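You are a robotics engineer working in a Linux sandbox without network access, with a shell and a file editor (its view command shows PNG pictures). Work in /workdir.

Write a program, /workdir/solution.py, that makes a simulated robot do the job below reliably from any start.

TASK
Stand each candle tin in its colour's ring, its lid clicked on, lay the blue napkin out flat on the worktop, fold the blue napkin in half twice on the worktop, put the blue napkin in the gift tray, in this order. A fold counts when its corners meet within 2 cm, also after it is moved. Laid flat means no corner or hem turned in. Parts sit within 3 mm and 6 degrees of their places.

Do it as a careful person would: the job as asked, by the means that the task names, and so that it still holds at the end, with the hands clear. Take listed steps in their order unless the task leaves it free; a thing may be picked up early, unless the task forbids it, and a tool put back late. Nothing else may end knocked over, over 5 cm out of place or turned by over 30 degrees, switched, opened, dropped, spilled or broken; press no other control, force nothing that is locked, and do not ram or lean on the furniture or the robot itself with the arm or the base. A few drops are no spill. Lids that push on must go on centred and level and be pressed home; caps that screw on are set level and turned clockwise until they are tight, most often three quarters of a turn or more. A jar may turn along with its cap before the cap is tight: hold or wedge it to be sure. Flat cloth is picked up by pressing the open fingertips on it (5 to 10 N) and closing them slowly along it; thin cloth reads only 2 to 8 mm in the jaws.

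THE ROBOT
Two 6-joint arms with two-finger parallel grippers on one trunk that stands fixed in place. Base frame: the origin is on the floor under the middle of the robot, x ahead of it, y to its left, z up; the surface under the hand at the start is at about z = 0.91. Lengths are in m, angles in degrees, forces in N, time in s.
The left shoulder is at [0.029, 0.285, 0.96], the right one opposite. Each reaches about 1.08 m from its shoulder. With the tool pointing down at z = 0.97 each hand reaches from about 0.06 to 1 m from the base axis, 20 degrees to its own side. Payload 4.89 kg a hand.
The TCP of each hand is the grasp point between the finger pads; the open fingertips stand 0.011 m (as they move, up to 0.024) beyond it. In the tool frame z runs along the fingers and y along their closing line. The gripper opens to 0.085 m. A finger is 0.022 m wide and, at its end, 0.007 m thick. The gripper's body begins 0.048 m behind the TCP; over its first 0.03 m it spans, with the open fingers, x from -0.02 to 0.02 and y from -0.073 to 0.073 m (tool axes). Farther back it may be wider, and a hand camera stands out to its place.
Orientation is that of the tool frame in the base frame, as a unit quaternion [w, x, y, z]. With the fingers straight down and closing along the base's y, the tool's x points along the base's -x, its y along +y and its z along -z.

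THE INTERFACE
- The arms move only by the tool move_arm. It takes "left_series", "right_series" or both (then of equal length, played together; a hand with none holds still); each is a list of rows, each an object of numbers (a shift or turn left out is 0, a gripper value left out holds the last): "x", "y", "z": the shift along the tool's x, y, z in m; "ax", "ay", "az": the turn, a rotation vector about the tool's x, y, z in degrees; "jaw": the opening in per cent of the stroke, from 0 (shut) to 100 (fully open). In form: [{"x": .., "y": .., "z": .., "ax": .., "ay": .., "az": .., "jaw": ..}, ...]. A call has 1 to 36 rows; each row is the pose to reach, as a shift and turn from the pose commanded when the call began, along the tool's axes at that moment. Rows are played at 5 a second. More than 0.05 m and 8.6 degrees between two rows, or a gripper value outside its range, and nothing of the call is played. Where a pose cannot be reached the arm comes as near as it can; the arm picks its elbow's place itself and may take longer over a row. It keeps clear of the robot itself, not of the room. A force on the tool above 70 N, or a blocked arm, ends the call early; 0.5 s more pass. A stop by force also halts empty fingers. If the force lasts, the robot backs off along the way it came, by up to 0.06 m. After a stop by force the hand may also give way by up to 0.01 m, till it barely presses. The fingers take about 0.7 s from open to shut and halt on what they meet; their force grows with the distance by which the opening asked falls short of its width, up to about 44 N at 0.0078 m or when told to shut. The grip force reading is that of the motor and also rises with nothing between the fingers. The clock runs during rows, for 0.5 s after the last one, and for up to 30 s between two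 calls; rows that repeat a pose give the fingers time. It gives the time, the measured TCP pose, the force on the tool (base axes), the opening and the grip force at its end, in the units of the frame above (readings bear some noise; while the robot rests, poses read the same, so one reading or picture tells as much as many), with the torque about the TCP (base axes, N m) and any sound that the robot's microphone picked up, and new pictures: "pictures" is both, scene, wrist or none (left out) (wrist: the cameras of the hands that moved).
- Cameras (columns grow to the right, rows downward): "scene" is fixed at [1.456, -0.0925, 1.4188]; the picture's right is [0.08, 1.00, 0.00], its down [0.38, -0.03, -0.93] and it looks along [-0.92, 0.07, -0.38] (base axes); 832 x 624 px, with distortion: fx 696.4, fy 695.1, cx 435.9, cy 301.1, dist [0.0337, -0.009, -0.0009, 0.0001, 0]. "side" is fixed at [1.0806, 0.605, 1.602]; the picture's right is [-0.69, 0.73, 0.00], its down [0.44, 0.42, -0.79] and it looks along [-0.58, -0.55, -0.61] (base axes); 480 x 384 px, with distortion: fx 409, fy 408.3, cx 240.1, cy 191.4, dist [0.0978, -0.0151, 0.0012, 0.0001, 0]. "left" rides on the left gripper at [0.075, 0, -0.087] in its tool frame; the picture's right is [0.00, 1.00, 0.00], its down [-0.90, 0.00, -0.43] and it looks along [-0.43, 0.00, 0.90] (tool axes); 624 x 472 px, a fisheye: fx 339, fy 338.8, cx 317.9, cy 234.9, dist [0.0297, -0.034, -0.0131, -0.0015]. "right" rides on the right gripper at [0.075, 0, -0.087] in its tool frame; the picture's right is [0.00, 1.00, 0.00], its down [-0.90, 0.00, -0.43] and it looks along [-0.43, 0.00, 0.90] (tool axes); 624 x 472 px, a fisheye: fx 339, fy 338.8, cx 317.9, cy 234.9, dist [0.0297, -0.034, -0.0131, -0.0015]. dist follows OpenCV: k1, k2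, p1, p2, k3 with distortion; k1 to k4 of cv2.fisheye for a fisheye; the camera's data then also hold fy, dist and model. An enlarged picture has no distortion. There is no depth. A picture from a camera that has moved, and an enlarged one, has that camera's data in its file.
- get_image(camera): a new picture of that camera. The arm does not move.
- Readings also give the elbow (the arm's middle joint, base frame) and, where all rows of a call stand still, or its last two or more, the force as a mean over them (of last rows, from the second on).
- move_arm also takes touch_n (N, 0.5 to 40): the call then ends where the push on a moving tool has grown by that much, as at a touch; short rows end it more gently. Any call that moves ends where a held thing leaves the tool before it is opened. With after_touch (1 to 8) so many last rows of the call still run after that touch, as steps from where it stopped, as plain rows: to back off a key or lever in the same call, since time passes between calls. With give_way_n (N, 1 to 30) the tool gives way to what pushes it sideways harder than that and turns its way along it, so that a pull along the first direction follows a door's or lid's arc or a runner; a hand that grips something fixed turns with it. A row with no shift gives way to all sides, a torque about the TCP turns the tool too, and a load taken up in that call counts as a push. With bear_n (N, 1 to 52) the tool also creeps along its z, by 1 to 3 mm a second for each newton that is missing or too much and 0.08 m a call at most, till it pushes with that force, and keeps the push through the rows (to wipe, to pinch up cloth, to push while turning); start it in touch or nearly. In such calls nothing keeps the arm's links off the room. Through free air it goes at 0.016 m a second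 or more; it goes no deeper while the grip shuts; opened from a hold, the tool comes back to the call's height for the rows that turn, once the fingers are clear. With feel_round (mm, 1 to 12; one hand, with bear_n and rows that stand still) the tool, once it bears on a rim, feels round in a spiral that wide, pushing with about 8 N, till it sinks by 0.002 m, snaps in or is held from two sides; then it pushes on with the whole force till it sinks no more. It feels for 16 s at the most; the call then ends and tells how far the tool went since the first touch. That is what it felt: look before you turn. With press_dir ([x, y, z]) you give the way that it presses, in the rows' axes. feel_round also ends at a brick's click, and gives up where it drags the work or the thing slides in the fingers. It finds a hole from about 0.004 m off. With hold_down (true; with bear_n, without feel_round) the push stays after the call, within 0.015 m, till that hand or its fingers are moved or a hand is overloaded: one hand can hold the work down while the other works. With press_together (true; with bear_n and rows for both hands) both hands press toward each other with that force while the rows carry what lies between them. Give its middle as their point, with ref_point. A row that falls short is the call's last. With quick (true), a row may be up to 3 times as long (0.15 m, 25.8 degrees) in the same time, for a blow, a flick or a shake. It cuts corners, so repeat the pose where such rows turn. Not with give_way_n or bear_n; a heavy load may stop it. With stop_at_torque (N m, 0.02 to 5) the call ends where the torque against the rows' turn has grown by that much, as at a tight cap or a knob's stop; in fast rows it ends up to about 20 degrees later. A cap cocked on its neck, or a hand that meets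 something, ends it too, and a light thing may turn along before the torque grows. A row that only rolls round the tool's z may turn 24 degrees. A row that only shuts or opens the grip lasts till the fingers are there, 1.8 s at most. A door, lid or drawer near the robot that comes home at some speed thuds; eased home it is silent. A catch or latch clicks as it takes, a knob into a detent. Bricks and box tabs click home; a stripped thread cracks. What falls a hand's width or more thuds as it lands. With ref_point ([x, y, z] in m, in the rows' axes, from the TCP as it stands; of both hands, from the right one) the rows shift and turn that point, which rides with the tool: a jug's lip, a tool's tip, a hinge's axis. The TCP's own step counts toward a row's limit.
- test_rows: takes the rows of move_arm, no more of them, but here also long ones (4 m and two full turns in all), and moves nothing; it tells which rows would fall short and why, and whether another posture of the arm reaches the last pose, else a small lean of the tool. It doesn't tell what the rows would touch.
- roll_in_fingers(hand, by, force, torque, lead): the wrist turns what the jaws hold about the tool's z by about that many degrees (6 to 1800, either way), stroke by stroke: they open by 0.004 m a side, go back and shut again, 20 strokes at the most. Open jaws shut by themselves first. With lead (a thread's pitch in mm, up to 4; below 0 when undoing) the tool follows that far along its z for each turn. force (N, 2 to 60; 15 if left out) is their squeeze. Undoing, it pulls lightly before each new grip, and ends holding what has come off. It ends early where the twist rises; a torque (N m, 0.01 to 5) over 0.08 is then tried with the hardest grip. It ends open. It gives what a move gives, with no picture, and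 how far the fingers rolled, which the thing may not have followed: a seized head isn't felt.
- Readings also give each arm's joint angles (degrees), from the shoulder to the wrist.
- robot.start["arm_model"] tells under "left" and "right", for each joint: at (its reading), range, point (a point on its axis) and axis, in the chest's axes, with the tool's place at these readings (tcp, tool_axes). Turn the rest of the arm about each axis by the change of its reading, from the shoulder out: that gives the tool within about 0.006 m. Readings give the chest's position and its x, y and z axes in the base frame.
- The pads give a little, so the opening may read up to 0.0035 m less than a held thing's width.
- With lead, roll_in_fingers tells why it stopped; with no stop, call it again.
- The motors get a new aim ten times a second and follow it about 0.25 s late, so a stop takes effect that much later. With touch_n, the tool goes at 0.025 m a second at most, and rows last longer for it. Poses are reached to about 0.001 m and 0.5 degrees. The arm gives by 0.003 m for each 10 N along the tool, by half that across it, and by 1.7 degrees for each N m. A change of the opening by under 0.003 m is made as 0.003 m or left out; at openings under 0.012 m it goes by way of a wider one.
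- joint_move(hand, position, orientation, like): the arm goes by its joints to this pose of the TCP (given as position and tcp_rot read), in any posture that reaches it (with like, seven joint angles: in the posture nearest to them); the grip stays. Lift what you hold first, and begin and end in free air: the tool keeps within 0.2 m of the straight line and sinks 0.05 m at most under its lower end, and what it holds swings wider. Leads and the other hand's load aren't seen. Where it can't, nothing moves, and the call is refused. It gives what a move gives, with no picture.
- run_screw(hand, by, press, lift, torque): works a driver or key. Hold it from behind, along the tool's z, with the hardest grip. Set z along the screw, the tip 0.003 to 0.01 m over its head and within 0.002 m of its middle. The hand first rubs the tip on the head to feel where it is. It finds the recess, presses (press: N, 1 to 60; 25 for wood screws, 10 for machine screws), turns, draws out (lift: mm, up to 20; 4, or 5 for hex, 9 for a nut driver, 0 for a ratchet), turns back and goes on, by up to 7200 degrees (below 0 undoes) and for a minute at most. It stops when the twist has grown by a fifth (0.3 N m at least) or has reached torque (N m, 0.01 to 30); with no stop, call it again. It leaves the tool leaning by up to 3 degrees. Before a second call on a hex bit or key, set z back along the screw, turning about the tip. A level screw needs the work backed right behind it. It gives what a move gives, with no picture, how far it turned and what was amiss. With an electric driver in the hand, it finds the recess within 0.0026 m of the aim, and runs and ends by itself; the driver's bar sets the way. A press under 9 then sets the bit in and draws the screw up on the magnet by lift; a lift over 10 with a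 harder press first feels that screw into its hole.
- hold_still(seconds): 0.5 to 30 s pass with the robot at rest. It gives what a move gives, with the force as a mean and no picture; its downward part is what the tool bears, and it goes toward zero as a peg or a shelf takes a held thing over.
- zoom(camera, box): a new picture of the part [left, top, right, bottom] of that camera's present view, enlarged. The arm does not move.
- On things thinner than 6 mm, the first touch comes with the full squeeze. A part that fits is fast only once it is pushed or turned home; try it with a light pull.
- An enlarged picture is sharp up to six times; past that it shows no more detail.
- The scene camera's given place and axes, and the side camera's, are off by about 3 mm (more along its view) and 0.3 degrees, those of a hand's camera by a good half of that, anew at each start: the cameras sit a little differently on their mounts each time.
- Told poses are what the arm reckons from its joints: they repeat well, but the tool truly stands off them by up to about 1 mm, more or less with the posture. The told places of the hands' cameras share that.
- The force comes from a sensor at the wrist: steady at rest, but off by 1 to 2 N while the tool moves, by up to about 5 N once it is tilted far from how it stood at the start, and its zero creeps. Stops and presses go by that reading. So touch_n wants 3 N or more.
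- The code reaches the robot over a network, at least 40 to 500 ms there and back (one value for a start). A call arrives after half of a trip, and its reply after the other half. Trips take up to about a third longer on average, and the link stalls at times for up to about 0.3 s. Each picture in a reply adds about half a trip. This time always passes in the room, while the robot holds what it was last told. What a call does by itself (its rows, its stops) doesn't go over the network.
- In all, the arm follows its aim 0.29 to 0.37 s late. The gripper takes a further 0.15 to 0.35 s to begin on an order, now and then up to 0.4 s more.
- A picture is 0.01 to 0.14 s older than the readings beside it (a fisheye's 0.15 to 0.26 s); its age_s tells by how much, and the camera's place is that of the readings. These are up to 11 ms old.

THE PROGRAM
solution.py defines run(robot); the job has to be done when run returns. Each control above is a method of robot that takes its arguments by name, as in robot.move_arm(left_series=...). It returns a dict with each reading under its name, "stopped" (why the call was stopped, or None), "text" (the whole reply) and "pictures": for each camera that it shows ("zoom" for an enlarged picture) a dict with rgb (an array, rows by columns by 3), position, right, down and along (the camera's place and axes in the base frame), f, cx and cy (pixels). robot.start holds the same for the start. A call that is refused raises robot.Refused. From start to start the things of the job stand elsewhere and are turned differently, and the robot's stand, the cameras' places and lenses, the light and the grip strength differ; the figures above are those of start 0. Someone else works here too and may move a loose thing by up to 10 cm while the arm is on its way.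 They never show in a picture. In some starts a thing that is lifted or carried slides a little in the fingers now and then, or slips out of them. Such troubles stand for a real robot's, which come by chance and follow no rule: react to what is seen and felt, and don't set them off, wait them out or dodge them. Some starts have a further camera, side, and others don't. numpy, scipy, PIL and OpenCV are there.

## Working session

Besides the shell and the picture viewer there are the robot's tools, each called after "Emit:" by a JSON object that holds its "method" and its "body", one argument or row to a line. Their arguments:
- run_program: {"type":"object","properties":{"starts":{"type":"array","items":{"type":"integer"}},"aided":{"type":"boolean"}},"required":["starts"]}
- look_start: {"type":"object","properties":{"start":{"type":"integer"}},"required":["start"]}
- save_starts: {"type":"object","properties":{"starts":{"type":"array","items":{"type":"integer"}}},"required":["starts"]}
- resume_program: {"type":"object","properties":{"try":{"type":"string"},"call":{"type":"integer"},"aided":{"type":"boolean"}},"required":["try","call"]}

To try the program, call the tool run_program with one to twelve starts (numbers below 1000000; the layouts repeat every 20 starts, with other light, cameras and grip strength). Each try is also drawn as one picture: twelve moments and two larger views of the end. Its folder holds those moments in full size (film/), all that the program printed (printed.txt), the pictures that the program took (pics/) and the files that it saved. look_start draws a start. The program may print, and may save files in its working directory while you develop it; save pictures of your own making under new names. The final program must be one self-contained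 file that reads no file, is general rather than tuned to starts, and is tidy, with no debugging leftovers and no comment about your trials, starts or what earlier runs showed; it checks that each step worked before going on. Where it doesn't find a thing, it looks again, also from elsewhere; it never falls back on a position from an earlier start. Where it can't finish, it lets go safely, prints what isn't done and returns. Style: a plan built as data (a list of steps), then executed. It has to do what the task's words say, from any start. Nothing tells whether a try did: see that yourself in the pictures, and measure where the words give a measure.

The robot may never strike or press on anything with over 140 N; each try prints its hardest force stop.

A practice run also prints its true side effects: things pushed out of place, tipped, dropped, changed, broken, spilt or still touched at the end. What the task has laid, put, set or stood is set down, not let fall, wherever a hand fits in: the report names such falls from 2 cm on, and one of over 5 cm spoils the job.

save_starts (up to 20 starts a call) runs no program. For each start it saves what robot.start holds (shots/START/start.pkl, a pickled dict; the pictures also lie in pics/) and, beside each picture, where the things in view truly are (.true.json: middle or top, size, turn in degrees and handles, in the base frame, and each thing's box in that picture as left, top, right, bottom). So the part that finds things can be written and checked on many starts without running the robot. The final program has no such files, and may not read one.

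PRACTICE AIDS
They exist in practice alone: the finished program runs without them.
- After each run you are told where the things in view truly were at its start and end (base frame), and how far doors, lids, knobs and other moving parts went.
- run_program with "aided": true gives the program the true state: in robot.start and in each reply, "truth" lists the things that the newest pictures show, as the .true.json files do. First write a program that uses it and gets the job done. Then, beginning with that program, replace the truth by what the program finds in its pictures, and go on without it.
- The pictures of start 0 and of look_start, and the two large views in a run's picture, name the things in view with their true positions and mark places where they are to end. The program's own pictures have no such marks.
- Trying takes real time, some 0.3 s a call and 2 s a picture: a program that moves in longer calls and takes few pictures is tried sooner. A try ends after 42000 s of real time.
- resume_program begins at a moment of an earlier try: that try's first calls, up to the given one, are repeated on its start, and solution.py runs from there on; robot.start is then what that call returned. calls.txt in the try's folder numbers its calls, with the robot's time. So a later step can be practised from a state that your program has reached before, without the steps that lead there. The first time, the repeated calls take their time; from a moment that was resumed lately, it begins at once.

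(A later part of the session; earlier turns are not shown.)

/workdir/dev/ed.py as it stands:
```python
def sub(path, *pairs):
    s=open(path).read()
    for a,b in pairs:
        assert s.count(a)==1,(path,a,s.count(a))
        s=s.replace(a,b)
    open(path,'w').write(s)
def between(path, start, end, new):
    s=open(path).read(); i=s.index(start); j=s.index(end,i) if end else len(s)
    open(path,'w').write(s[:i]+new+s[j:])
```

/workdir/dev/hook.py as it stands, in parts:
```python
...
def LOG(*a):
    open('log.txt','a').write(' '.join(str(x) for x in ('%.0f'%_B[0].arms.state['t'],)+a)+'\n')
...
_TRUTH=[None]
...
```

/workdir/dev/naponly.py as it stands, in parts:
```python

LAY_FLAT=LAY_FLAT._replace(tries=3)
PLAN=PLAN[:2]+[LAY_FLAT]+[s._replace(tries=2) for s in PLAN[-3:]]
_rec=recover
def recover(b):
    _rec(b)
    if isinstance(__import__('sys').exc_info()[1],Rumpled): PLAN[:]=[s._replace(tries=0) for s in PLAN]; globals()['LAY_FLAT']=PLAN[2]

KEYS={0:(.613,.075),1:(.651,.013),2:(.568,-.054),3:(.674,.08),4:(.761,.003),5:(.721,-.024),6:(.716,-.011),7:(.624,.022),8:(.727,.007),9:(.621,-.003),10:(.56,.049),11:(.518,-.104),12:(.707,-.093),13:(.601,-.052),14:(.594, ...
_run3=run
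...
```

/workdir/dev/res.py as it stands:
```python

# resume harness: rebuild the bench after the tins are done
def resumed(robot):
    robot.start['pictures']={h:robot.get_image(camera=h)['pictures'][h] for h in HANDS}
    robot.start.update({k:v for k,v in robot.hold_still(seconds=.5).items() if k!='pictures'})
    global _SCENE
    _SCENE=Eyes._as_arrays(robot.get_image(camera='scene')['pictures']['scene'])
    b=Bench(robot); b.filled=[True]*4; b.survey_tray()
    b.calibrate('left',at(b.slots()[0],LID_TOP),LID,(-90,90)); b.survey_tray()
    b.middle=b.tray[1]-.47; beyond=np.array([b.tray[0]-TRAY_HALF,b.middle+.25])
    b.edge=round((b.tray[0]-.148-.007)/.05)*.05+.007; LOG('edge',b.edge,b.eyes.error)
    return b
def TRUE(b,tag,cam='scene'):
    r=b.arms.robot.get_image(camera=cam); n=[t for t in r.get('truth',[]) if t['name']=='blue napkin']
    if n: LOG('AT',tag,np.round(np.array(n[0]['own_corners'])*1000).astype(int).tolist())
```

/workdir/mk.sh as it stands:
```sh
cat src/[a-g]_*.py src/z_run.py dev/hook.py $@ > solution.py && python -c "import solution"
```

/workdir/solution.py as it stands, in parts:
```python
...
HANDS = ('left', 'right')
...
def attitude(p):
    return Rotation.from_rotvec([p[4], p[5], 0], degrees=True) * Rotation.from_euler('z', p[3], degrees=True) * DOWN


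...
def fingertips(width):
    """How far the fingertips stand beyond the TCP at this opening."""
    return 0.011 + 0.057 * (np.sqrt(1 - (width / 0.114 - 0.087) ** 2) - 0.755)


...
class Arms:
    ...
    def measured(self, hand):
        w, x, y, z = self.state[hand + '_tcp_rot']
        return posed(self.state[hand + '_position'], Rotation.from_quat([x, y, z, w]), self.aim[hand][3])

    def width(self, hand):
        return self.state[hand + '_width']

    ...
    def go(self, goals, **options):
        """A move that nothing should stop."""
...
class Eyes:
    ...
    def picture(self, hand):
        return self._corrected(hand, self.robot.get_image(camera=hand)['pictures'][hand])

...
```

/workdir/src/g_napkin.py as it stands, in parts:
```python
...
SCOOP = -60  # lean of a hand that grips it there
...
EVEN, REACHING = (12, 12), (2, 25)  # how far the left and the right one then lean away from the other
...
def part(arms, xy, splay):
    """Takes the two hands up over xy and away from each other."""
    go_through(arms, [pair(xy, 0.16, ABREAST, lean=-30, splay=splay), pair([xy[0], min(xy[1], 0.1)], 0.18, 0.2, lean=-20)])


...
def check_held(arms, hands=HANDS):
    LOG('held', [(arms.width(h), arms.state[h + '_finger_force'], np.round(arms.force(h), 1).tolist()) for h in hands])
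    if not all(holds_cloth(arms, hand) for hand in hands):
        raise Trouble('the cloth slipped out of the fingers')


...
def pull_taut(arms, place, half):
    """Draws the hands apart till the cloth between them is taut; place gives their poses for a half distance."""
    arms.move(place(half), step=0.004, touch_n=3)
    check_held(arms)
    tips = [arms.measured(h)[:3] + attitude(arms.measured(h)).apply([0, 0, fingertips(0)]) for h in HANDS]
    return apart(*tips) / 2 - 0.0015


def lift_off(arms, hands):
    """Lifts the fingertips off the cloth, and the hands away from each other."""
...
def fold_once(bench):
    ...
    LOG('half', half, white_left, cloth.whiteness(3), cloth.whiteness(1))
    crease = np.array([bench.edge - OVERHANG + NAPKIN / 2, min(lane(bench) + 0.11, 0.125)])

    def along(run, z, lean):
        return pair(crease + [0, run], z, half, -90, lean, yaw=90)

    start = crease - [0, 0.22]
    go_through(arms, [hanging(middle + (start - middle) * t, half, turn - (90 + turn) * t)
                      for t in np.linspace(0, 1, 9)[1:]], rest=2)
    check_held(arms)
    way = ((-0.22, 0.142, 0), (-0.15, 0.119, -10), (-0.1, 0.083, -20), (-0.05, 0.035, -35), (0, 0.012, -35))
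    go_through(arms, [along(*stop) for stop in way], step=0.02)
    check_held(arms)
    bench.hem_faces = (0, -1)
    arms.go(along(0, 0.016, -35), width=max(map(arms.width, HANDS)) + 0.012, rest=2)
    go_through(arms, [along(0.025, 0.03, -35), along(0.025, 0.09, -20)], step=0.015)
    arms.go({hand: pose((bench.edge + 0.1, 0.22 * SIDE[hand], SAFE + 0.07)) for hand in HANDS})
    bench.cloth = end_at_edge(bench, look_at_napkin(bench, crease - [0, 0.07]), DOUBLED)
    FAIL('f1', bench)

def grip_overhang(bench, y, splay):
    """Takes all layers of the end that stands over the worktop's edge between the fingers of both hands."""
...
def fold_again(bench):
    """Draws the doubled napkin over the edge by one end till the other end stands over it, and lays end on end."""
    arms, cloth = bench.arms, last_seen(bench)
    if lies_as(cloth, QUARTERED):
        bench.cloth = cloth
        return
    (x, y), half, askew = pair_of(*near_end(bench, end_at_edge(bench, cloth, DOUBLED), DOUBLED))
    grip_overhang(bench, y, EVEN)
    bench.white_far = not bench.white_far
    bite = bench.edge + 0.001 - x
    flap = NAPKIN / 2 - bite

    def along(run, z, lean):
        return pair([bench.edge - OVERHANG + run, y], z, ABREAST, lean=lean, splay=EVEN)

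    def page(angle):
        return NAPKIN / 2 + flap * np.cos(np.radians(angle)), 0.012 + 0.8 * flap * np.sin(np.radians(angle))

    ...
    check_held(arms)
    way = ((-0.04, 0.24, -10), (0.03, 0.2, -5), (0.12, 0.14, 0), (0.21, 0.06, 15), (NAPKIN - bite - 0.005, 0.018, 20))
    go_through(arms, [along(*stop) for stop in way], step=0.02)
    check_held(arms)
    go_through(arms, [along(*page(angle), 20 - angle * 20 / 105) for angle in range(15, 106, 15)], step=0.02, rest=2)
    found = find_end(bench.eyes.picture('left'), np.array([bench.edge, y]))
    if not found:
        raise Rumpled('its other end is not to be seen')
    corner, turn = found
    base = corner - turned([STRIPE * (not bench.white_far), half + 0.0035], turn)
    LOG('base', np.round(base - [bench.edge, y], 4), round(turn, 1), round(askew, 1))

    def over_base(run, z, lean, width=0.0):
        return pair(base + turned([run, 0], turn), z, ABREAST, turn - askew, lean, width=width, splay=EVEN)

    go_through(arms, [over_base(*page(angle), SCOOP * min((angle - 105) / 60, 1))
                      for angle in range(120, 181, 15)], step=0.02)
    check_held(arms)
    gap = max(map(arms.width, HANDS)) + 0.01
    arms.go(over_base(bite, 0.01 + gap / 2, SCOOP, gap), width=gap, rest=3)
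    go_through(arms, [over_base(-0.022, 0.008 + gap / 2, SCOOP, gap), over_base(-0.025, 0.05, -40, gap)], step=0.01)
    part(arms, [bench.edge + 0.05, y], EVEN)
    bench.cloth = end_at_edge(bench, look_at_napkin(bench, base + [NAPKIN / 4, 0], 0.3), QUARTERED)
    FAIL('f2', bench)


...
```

```bash
cd /workdir && cat dev/ed.py dev/corners.py dev/lib2.py dev/r1.py; cat dev/end032.txt | head -14; cat src/c_find.py | sed -n '/^def blue/,$p'
```

```text
def sub(path, *pairs):
    s=open(path).read()
    for a,b in pairs:
        assert s.count(a)==1,(path,a,s.count(a))
        s=s.replace(a,b)
    open(path,'w').write(s)
def between(path, start, end, new):
    s=open(path).read(); i=s.index(start); j=s.index(end,i) if end else len(s)
    open(path,'w').write(s[:i]+new+s[j:])
import sys,ast,numpy as np
for l in sys.stdin:
    s,c=l.split(' ',1); C=np.array(ast.literal_eval(c))*1000; D=np.linalg.norm(C[:,None]-C[None],axis=-1)
    print(s,'max %.0f'%D.max(),' '.join('%d%d:%.0f'%(a,b,D[a,b]) for a in range(4) for b in range(a+1,4)))
import cv2,numpy as np,pickle,re,glob,sys,json
LOG=lambda *a:None
exec(''.join(open(f'/workdir/src/{n}.py').read() for n in ('a_head','b_see','c_find','d_arms')))
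def load(run,n):
    if isinstance(n,int):
        p=pickle.load(open(f'/workdir/runs/{run}/q%03d.pkl'%n,'rb')); p['rgb']=cv2.imdecode(p['png'],1); return p
    f=f'/workdir/runs/{run}/pics/{n}'; p=json.load(open(f+'.json')); p['rgb']=cv2.imread(f+'.png')[:,:,::-1].copy()
    return Eyes._as_arrays(p)
def top(p,xy,half,size,z=.912,gamma=.8):
    v=TopView(p,np.array(xy),half,z,2*half/(size-1)); return np.ascontiguousarray((255*(v.rgb[::-1,::-1,::-1]/255)**gamma).astype(np.uint8))[:size,:size]
def sheet(T,cols):
    while len(T)%cols: T.append(T[0]*0)
    cv2.imwrite('/workdir/v/t.jpg',np.vstack([np.hstack(T[i:i+cols]) for i in range(0,len(T),cols)]))
def rows_of(arms,h,ps):
    back=attitude(arms.aim[h]).inv()
    return [dict(zip(('x','y','z','ax','ay','az'),map(float,[*back.apply(p[:3]-arms.aim[h][:3]),*(back*attitude(p)).as_rotvec(degrees=True)]))) for p in ps]
def run(robot):
    robot.start['pictures']={h:robot.get_image(camera=h)['pictures'][h] for h in HANDS}
    robot.start.update({k:v for k,v in robot.hold_still(seconds=.5).items() if k!='pictures'})
    b=Bench(robot); arms=b.arms; e=.356
    arms.go(pair([e+.05,-.04],.16,.17,lean=-20))
    for y,splay,lean in [(y,REACHING,-60) for y in (-.1,-.04,0,.05)]+[(-.04,s,l) for s,l in ((EVEN,-60),((2,20),-60),((6,19),-60),(REACHING,-55),(REACHING,-50))]+[(-.1,EVEN,-60)]:
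        def lt(run,z,w):
            m=np.array([run,z])+turned([w/2,0],-lean); return pair([e+m[0],y],m[1],ABREAST,lean=lean,width=w,splay=splay)
        st=[pair([e+.05,y],.16,ABREAST,lean=-20,width=.06,splay=splay),lt(-.045,.03,.06),lt(-.042,-.036,.06),lt(-.022,-.036,.06),lt(-.008,-.036,.06),lt(-.008,-.008,.03)]
        t=robot.test_rows(**{h+'_series':rows_of(arms,h,[s[h] for s in st]) for h in HANDS})['text']
        _print(y,splay,lean,t.replace('\n',' | ')[:330])
1020 [[0.515, 0.295, 0.916], [0.526, 0.292, 0.923], [0.522, 0.294, 0.923], [0.518, 0.294, 0.917]]
1022 [[0.472, 0.193, 0.916], [0.485, 0.192, 0.928], [0.479, 0.193, 0.92], [0.475, 0.195, 0.917]]
1023 [[0.586, 0.345, 0.916], [0.579, 0.342, 0.92], [0.579, 0.344, 0.918], [0.591, 0.342, 0.917]]
1025 [[0.615, 0.195, 0.916], [0.628, 0.191, 0.92], [0.619, 0.196, 0.92], [0.621, 0.193, 0.916]]
1027 [[0.526, 0.293, 0.916], [0.532, 0.291, 0.921], [0.527, 0.293, 0.919], [0.541, 0.307, 0.916]]
1028 [[0.622, 0.242, 0.916], [0.636, 0.241, 0.922], [0.628, 0.245, 0.922], [0.627, 0.242, 0.917]]
1029 [[0.522, 0.243, 0.916], [0.531, 0.241, 0.92], [0.527, 0.244, 0.92], [0.527, 0.245, 0.917]]
1031 [[0.421, 0.147, 0.916], [0.445, 0.141, 0.924], [0.432, 0.144, 0.921], [0.432, 0.144, 0.917]]
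1034 [[0.526, 0.141, 0.916], [0.533, 0.141, 0.93], [0.529, 0.143, 0.917], [0.526, 0.147, 0.917]]
1035 [[0.586, 0.191, 0.916], [0.578, 0.188, 0.922], [0.581, 0.189, 0.916], [0.585, 0.197, 0.916]]
1038 [[0.475, 0.342, 0.916], [0.482, 0.34, 0.922], [0.474, 0.344, 0.92], [0.48, 0.343, 0.917]]
1039 [[0.582, 0.137, 0.916], [0.595, 0.139, 0.928], [0.587, 0.14, 0.92], [0.585, 0.137, 0.917]]
def blue(view):
    """Mask of the napkin's blue in a top view, with the white stripes between filled in."""
    r, g, b = np.moveaxis(cv2.GaussianBlur(view.rgb, (0, 0), 0.001 / view.step), -1, 0)
    mask = (((b - r) / (b + r + 10) > 0.06) & (b > 1.02 * g) & (g > r) & view.seen).astype(np.uint8)
    patches, _ = ndimage.label(morphed(view, mask, cv2.MORPH_OPEN, 0.003))
    speck = np.bincount(patches.ravel())[patches] * view.step ** 2 < 0.008 ** 2
    return morphed(view, ((patches > 0) & ~speck).astype(np.uint8), cv2.MORPH_CLOSE, 0.015)


def outline(view, mask):
    """Anticlockwise outline of the largest patch of the mask, or None if it is too small for the napkin."""
    contours, _ = cv2.findContours(mask, cv2.RETR_EXTERNAL, cv2.CHAIN_APPROX_NONE)
    largest = max(contours, key=cv2.contourArea, default=None)
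    if largest is None or cv2.contourArea(largest) * view.step ** 2 < 0.006:
        return None
    points = view.xy[largest[:, 0, 1], largest[:, 0, 0]]
    return points if cv2.contourArea(points.astype(np.float32), True) > 0 else points[::-1]


def stripe_field(view, mask):
    """For each pixel the way that the stripes run nearby, as a complex number with twice their angle."""
    tone = cv2.GaussianBlur(np.log((view.rgb[..., 0] + 10) / (view.rgb[..., 2] + 10)), (0, 0), 0.001 / view.step)
    gx, gy = np.gradient(tone)
    inside = cv2.distanceTransform(mask, cv2.DIST_L2, 3) * view.step > 0.004
    across = (gx + 1j * gy) ** 2 * inside
    sigma = 0.008 / view.step
    return -ndimage.gaussian_filter(across, sigma) / (ndimage.gaussian_filter(np.abs(across), sigma) + 1e-12)


# A corner of the napkin, with the ways along its hem and into the cloth.
Corner = namedtuple('Corner', 'xy along inward')


def find_hem(view, mask, facing):
    """The two ends of the longest stretch of the outline that the stripes run into.
    Of two such stretches, the one facing the given way is preferred."""
    points = outline(view, morphed(view, mask, cv2.MORPH_CLOSE, 0.06))
    arc = np.append(0, np.cumsum(np.linalg.norm(np.diff(points, axis=0), axis=1)))
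    steps = np.arange(0, arc[-1], 0.002)
    line = np.interp(steps, arc, points @ [1, 1j])
    n, field = len(line), stripe_field(view, mask)

    def chord(back, on):
        way = np.roll(line, -on) - np.roll(line, back)
        return way / np.abs(way)

    def plane(z):
        return np.stack([z.real, z.imag], -1)

    inward = 1j * chord(3, 3)
    stripes = view.value(field, plane(line + 0.008 * inward))
    crossing = np.append(0, np.cumsum(np.tile((stripes * inward.conj() ** 2).real, 3))) * 0.002
    bend = np.minimum(np.angle(chord(0, 15) / chord(15, 0)), 1.7)
    first, length = np.mgrid[n:2 * n, 35:min(150, int(0.42 * n))]
    last = first + length
    beside = crossing[first] - crossing[first - 15] + crossing[last + 15] - crossing[last]
    score = crossing[last] - crossing[first] - beside + 0.03 * (bend[first % n] + bend[last % n]) + 0.0007 * length
    score += 0.25 * (1j * (line[first % n] - line[last % n]) * complex(*facing).conjugate()).real
    corners = []
    for i, way in ((first.flat[score.argmax()] % n, 1), (last.flat[score.argmax()] % n, -1)):
        ahead, behind = chord(0, 12)[i], -chord(12, 0)[i]
        middle = ahead * np.exp(0.5j * (np.angle(behind / ahead) % (2 * np.pi)))
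        near = line[np.arange(i - 6, i + 7) % n]
        tip = near[np.argmin((near / middle).real)]
        corners.append(Corner(*map(plane, (tip, middle * 1j ** (-way / 2), middle * 1j ** (way / 2)))))
    return corners


def sharp_corner(points, before, corner, after):
    """Where the two edges of the outline that run up to a corner would meet."""
    normals, offsets = [], []
    for neighbour in (before, after):
        way = unit(neighbour - corner + 1e-9)
        run, aside = (points - corner) @ way, (points - corner) @ turned(way, 90)
        edge = points[(run > 0.025) & (run < 0.08) & (np.abs(aside) < 0.025)]
        if len(edge) < 10:
            return corner
        normals.append(np.linalg.svd(edge - edge.mean(0))[2][1])
        offsets.append(normals[-1] @ edge.mean(0))
    meeting = np.linalg.lstsq(normals, offsets, rcond=None)[0]
    return meeting if apart(meeting, corner) < 0.035 else corner


class Cloth:
    """The napkin as seen from above. Its corners are in the order near left, near right, far right, far left."""

    def __init__(self, view, mask, points):
        self.view, self.mask, self.points = view, mask, points
        box = cv2.boxPoints(cv2.minAreaRect(points.astype(np.float32) * 1000)) / 1000
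        self.centre = box.mean(0).astype(float)
        self.turn = (heading(box[1] - box[0]) + 45) % 90 - 45
        signs = np.array([[-1, 1], [-1, -1], [1, -1], [1, 1]])
        rough = points[np.argmax(turned(points, -self.turn) @ signs.T, axis=0)]
        self.corners = np.array([sharp_corner(points, rough[k - 1], rough[k], rough[k - 3]) for k in range(4)])
        self.sides = np.linalg.norm(np.roll(self.corners, -1, axis=0) - self.corners, axis=1)
        self.area = cv2.contourArea(points.astype(np.float32))
        self.heart = view.xy.reshape(-1, 2)[cv2.distanceTransform(mask, cv2.DIST_L2, 3).argmax()]  # well within it
        self.blunt = np.array([apart(self.nearest(corner), corner) for corner in self.corners])
        quad = self.corners.astype(np.float32)
        self.bulge = max(abs(cv2.pointPolygonTest(quad, tuple(map(float, p)), True)) for p in points[::3])

    def nearest(self, xy):
        """The point of the outline next to xy."""
        return self.points[np.argmin(np.linalg.norm(self.points - xy, axis=1))]

    def middle_of(self, side):
        """The middle of the side that runs from this corner to the next."""
        return self.nearest((self.corners[side] + self.corners[side - 3]) / 2)

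    def whiteness(self, side):
        """How much less yellow a narrow band just outside this side is than the worktop farther out."""
        a, b = self.corners[side], self.corners[side - 3]
        out = turned(unit(b - a), -90)
        reach, along = (self.points - a) @ out, (self.points - a) @ unit(b - a) / apart(a, b)
        edge = self.points[(np.abs(reach) < 0.02) & (np.abs(along - 0.5) < 0.4)]
        tone = np.log((self.view.rgb[..., 2] + 10) / (self.view.rgb[..., 0] + 10))
        near, far = (np.median(self.view.value(tone, edge[:, None] + np.linspace(*band, 3)[:, None] * out))
                     for band in ((0.0045, 0.0065), (0.011, 0.015)))
        return near - far


def find_end(pic, guess):
    """The left corner and the turn of the end of the doubled napkin that lies near the guess, or None."""
    view = TopView(pic, guess + [0.01, 0], (0.04, 0.13), TABLE + 0.002)
    mask = blue(view)
    if mask.sum() * view.step ** 2 < 0.003:
        return None
    turn = np.degrees(np.angle(-np.sum(stripe_field(view, mask) * mask))) / 2
    points = turned(view.xy[mask > 0], -turn)
    corner = np.percentile(points[:, 0], 1), np.percentile(points[:, 1], 99.5)
    return turned(corner, turn), turn
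```

```bash
cd /workdir && sed -i "s/LOG\\\\|LOGCLOTH/LOG\\\\|TRUE\\\\|LOGCLOTH/" mkfinal.sh && cat mkfinal.sh && python - <<'E'
import sys; sys.path.insert(0,'dev')
from ed import *
sub('src/g_napkin.py',
("""    check_held(arms)
    bench.hem_faces = (0, -1)
""","""    check_held(arms)
    TRUE(bench, 'f1held')
    bench.hem_faces = (0, -1)
"""),
("""                      for t in np.linspace(0, 1, 9)[1:]], rest=2)
    check_held(arms)
""","""                      for t in np.linspace(0, 1, 9)[1:]], rest=2)
    check_held(arms)
    TRUE(bench, 'f1hang')
"""),
("""    grip_overhang(bench, y, EVEN)
""","""    grip_overhang(bench, y, EVEN)
    TRUE(bench, 'f2grip')
"""),
("""    corner, turn = found
""","""    corner, turn = found
    TRUE(bench, 'f2up')
"""),
("""    check_held(arms)
    gap = max(map(arms.width, HANDS)) + 0.01
    arms.go(over_base(bite, 0.01 + gap / 2, SCOOP, gap), width=gap, rest=3)
""","""    check_held(arms)
    TRUE(bench, 'f2held')
    gap = max(map(arms.width, HANDS)) + 0.01
    arms.go(over_base(bite, 0.01 + gap / 2, SCOOP, gap), width=gap, rest=3)
    TRUE(bench, 'f2open')
"""),
("""    part(arms, [bench.edge + 0.05, y], EVEN)
    bench.cloth""","""    TRUE(bench, 'f2out')
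    part(arms, [bench.edge + 0.05, y], EVEN)
    bench.cloth"""),
("round(turn, 1), round(askew, 1))","round(turn, 1), round(askew, 1), np.round(base, 4), 'bite', round(bite, 4), 'edge', round(bench.edge, 4))"))
s=open('dev/hook.py').read()
s+='''
def TRUE(b,tag,cam='left'):
    b.eyes.picture(cam); N=_TRUTH[0]; a=b.arms
    tips=[a.measured(h)[:3]+attitude(a.measured(h)).apply([0,0,fingertips(a.width(h))]) for h in HANDS]
    if N: LOG('AT',tag,'q%d'%_N[0],np.round(np.array(N['own_corners'])*1000).astype(int).tolist(),'tips',np.round(np.array(tips)*1000).astype(int).tolist())
'''
open('dev/hook.py','w').write(s)
between('dev/res.py','def TRUE',None,'')
open('dev/naponly.py','w').write('''
LAY_FLAT=LAY_FLAT._replace(tries=3)
PLAN=PLAN[:2]+[LAY_FLAT]+[s._replace(tries=2) for s in PLAN[-3:]]
_rec=recover
def recover(b):
    _rec(b)
    if isinstance(__import__('sys').exc_info()[1],Rumpled): PLAN[:]=[s._replace(tries=0) for s in PLAN]; globals()['LAY_FLAT']=PLAN[2]
''')
E
./mk.sh dev/naponly.py; cat src/e_bench.py
```

```text
cat src/[a-g]_*.py src/z_run.py | grep -v '^ *\(LOG\|TRUE\|LOGCLOTH\|FAIL\|SNAP\|WRIST\)(' > solution.py && python -c "import solution" && python -m pyflakes solution.py 2>/dev/null; wc -l solution.py

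# ---------------------------------------------------------------- the bench

SAFE = 1.03  # TCP height at which empty fingers pass over everything in the work area


class Bench:
    """The robot, and what is known about the things on the worktop."""

    def __init__(self, robot):
        self.arms = Arms(robot)
        self.eyes = Eyes(robot, self.arms)
        self.tray, self.tray_turn = None, 0.0
        self.middle = None  # of the free part of the worktop, across
        self.edge = None  # x of the worktop's front edge
        self.ring_colours = ()
        self.filled = [False] * len(SLOTS)
        self.discs = []
        self.last_held = None  # the hand and the place at which the one now being dealt with was last held
        self.next_up = None  # one that was left at a known spot and is to be taken from there
        self.napkin = np.zeros((0, 2))
        self.cloth = None
        self.white_far = True  # whether the white edge is at the far end of the doubled napkin
        self.misses = 0  # pinches in a row that did not take the hem
        self.hem_faces = (0, 0)  # the way that the napkin's loose hem was left, if known

    def slots(self):
        return self.tray + turned(SLOTS, self.tray_turn)

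    def travel(self, hand, goal, **options):
        """Takes an empty hand to the goal over the top of things, the other hand out of its way."""
        other = HANDS[hand == 'left']
        ways = {hand: goal}
        if SIDE[other] * (self.arms.aim[other][1] - goal[1]) < 0.4:
            y = SIDE[other] * max(SIDE[other] * goal[1] + 0.42, 0.35)
            ways[other] = pose((0.5, np.clip(y, -0.7, 0.7), 1.15))
        rising = {h: within_reach(h, raised(self.arms.aim[h], SAFE)) for h in ways if self.arms.aim[h][2] < SAFE - 0.025}
        if rising:
            self.arms.go(rising)
        self.arms.go(ways, rest=1, **options)

    def look_down(self, hand, xy, height):
        self.travel(hand, self.eyes.viewpoint(hand, xy, height), width=STROKE)
        return self.eyes.picture(hand)

    def survey_tray(self):
        """Finds the tray's rings, looking from further places if need be."""
        first = np.array([0.6, 0.45]) if self.tray is None else self.tray
        for offset in ((0, 0), (0, -0.2), (0.12, 0.15), (-0.12, 0)):
            pic = self.look_down('left', first + offset, 0.42)
            found = find_slots(pic, first + offset, 0.26, self.filled, self.tray_turn)
            if found:
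                self.tray, self.tray_turn = found
                return pic
        raise Trouble('the gift tray is not to be seen')

    def is_loose(self, disc):
        """Whether the disc lies in the work area, and is neither an empty ring nor something put in its place."""
        x, y = disc.seen[:2] - [self.edge, self.tray[1]]
        in_place = any(apart(disc.top(TIN_TOP if full else RING_TOP), slot) < (0.012 if full else 0.008)
                       for slot, full in zip(self.slots(), self.filled))
        return -1.17 < y < 0.1 and 0 < x < (0.42 if y < -0.32 else 0.25) and not in_place

    def look_over(self, hand, xy):
        """Notes where the loose things round xy are, and gives the picture."""
        pic = self.look_down(hand, xy, 0.43)
        for disc in filter(self.is_loose, find_discs(pic, xy, (0.25, 0.36))):
            if all(apart(disc.seen, other.seen) > 0.035 for other in self.discs):
                self.discs.append(disc)
        view = TopView(pic, (self.edge + 0.17, self.middle), 0.3, TABLE + 0.015, 0.002)
        cloth = outline(view, blue(view))
        if cloth is not None and abs(cloth[:, 1].mean() - xy[1]) < 0.4:
            self.napkin = cloth[::3]
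        return pic

    def survey_discs(self, wanted):
        """Finds the loose tins and lids, from one place after another till wanted(discs) picks one."""
        x, y = self.edge + 0.17, self.middle
        places = [('right', (x, y - 0.3)), ('left', (x, y + 0.25)), ('right', (x + 0.08, y - 0.1)),
                  ('right', (x, y - 0.5)), ('left', self.tray)]
        self.discs = []
        for hand, xy in [self.last_held] + places if self.last_held else places:
            self.look_over(hand, xy)
            disc = wanted(self.discs)
            if disc:
                return disc
        raise Trouble('it is not to be seen')

    def room(self, points):
        """Free distance on the worktop round each point, up to the nearest tin, lid, napkin or tray."""
        points = np.atleast_2d(points)[:, :2]
        local = np.abs(turned(points - self.tray, -self.tray_turn) - [0, -0.097])
        gaps = [np.linalg.norm(np.maximum(local - [TRAY_HALF, 0.176], 0), axis=1)]
        gaps += [np.linalg.norm(points - disc.seen[:2], axis=1) - LID.radius for disc in self.discs]
        if len(self.napkin):
            hull = cv2.convexHull(self.napkin.astype(np.float32))
            gaps.append([-cv2.pointPolygonTest(hull, tuple(map(float, p)), True) for p in points])
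        return np.min(gaps, axis=0)

    def measure(self, hand, guess, shape, **options):
        """Top of the round thing near the guess, or None if there is none."""
        top, _, clarity = fit_circle(self.eyes.close_up(hand, guess), guess, shape, **options)
        return top if clarity > 0.4 else None

    def calibrate(self, hand, top, shape, yaws):
        """Finds the error in the camera's stated place from two opposite views of one round thing."""
        seen, turns = [], []
        for yaw in yaws:
            self.travel(hand, self.eyes.over(hand, top[:2], SAFE, yaw))
            seen.append(self.measure(hand, top, shape, reach=0.014, depth=0.012))
            turns.append(attitude(self.arms.measured(hand)).as_matrix()[:2, :2])
            if seen[-1] is None:
                raise Trouble('the thing to calibrate on has gone')
        error = np.append(np.linalg.solve(turns[0] - turns[1], (seen[1] - seen[0])[:2]), np.mean(seen, 0)[2] - top[2])
        if np.linalg.norm(error) > 0.012:
            raise Trouble('the two views disagree')
        self.eyes.error[hand] += error


def get_bearings(bench):
    """Finds the tray, the colours of its rings and the worktop's edge, and calibrates the left camera."""
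    bench.survey_tray()
    bench.calibrate('left', at(bench.slots()[0], RING_TOP), RING, (-90, 90))
    pic = bench.look_down('left', bench.tray, 0.24)
    found = find_slots(pic, bench.tray, 0.09, bench.filled, bench.tray_turn)
    if not found:
        raise Trouble('the gift tray has moved')
    bench.tray, bench.tray_turn = found
    tops = [fit_circle(pic, at(xy, RING_TOP), RING, depth=0.002)[0] for xy in bench.slots()]
    bench.ring_colours = ring_colours(pic, [top[:2] for top in tops])
    bench.middle = bench.tray[1] - 0.47
    beyond = np.array([bench.tray[0] - TRAY_HALF, bench.middle + 0.05])
    bench.edge = find_edge(bench.look_down('left', beyond + [0.06, 0], 0.4), beyond)


def calibrate_right(bench):
    def turns(disc):
        return [bench.eyes.over('right', disc.seen[:2], SAFE, yaw) for yaw in (-90, 90)]

    def tin_within_reach(discs):
        return min((d for d in discs if colour_of(d.shade) != 'pale'), default=None,
                   key=lambda d: max(span('right', p) for p in turns(d)))

    bench.calibrate('right', bench.survey_discs(tin_within_reach).top(TABLE + TIN.height), TIN, (-90, 90))
```

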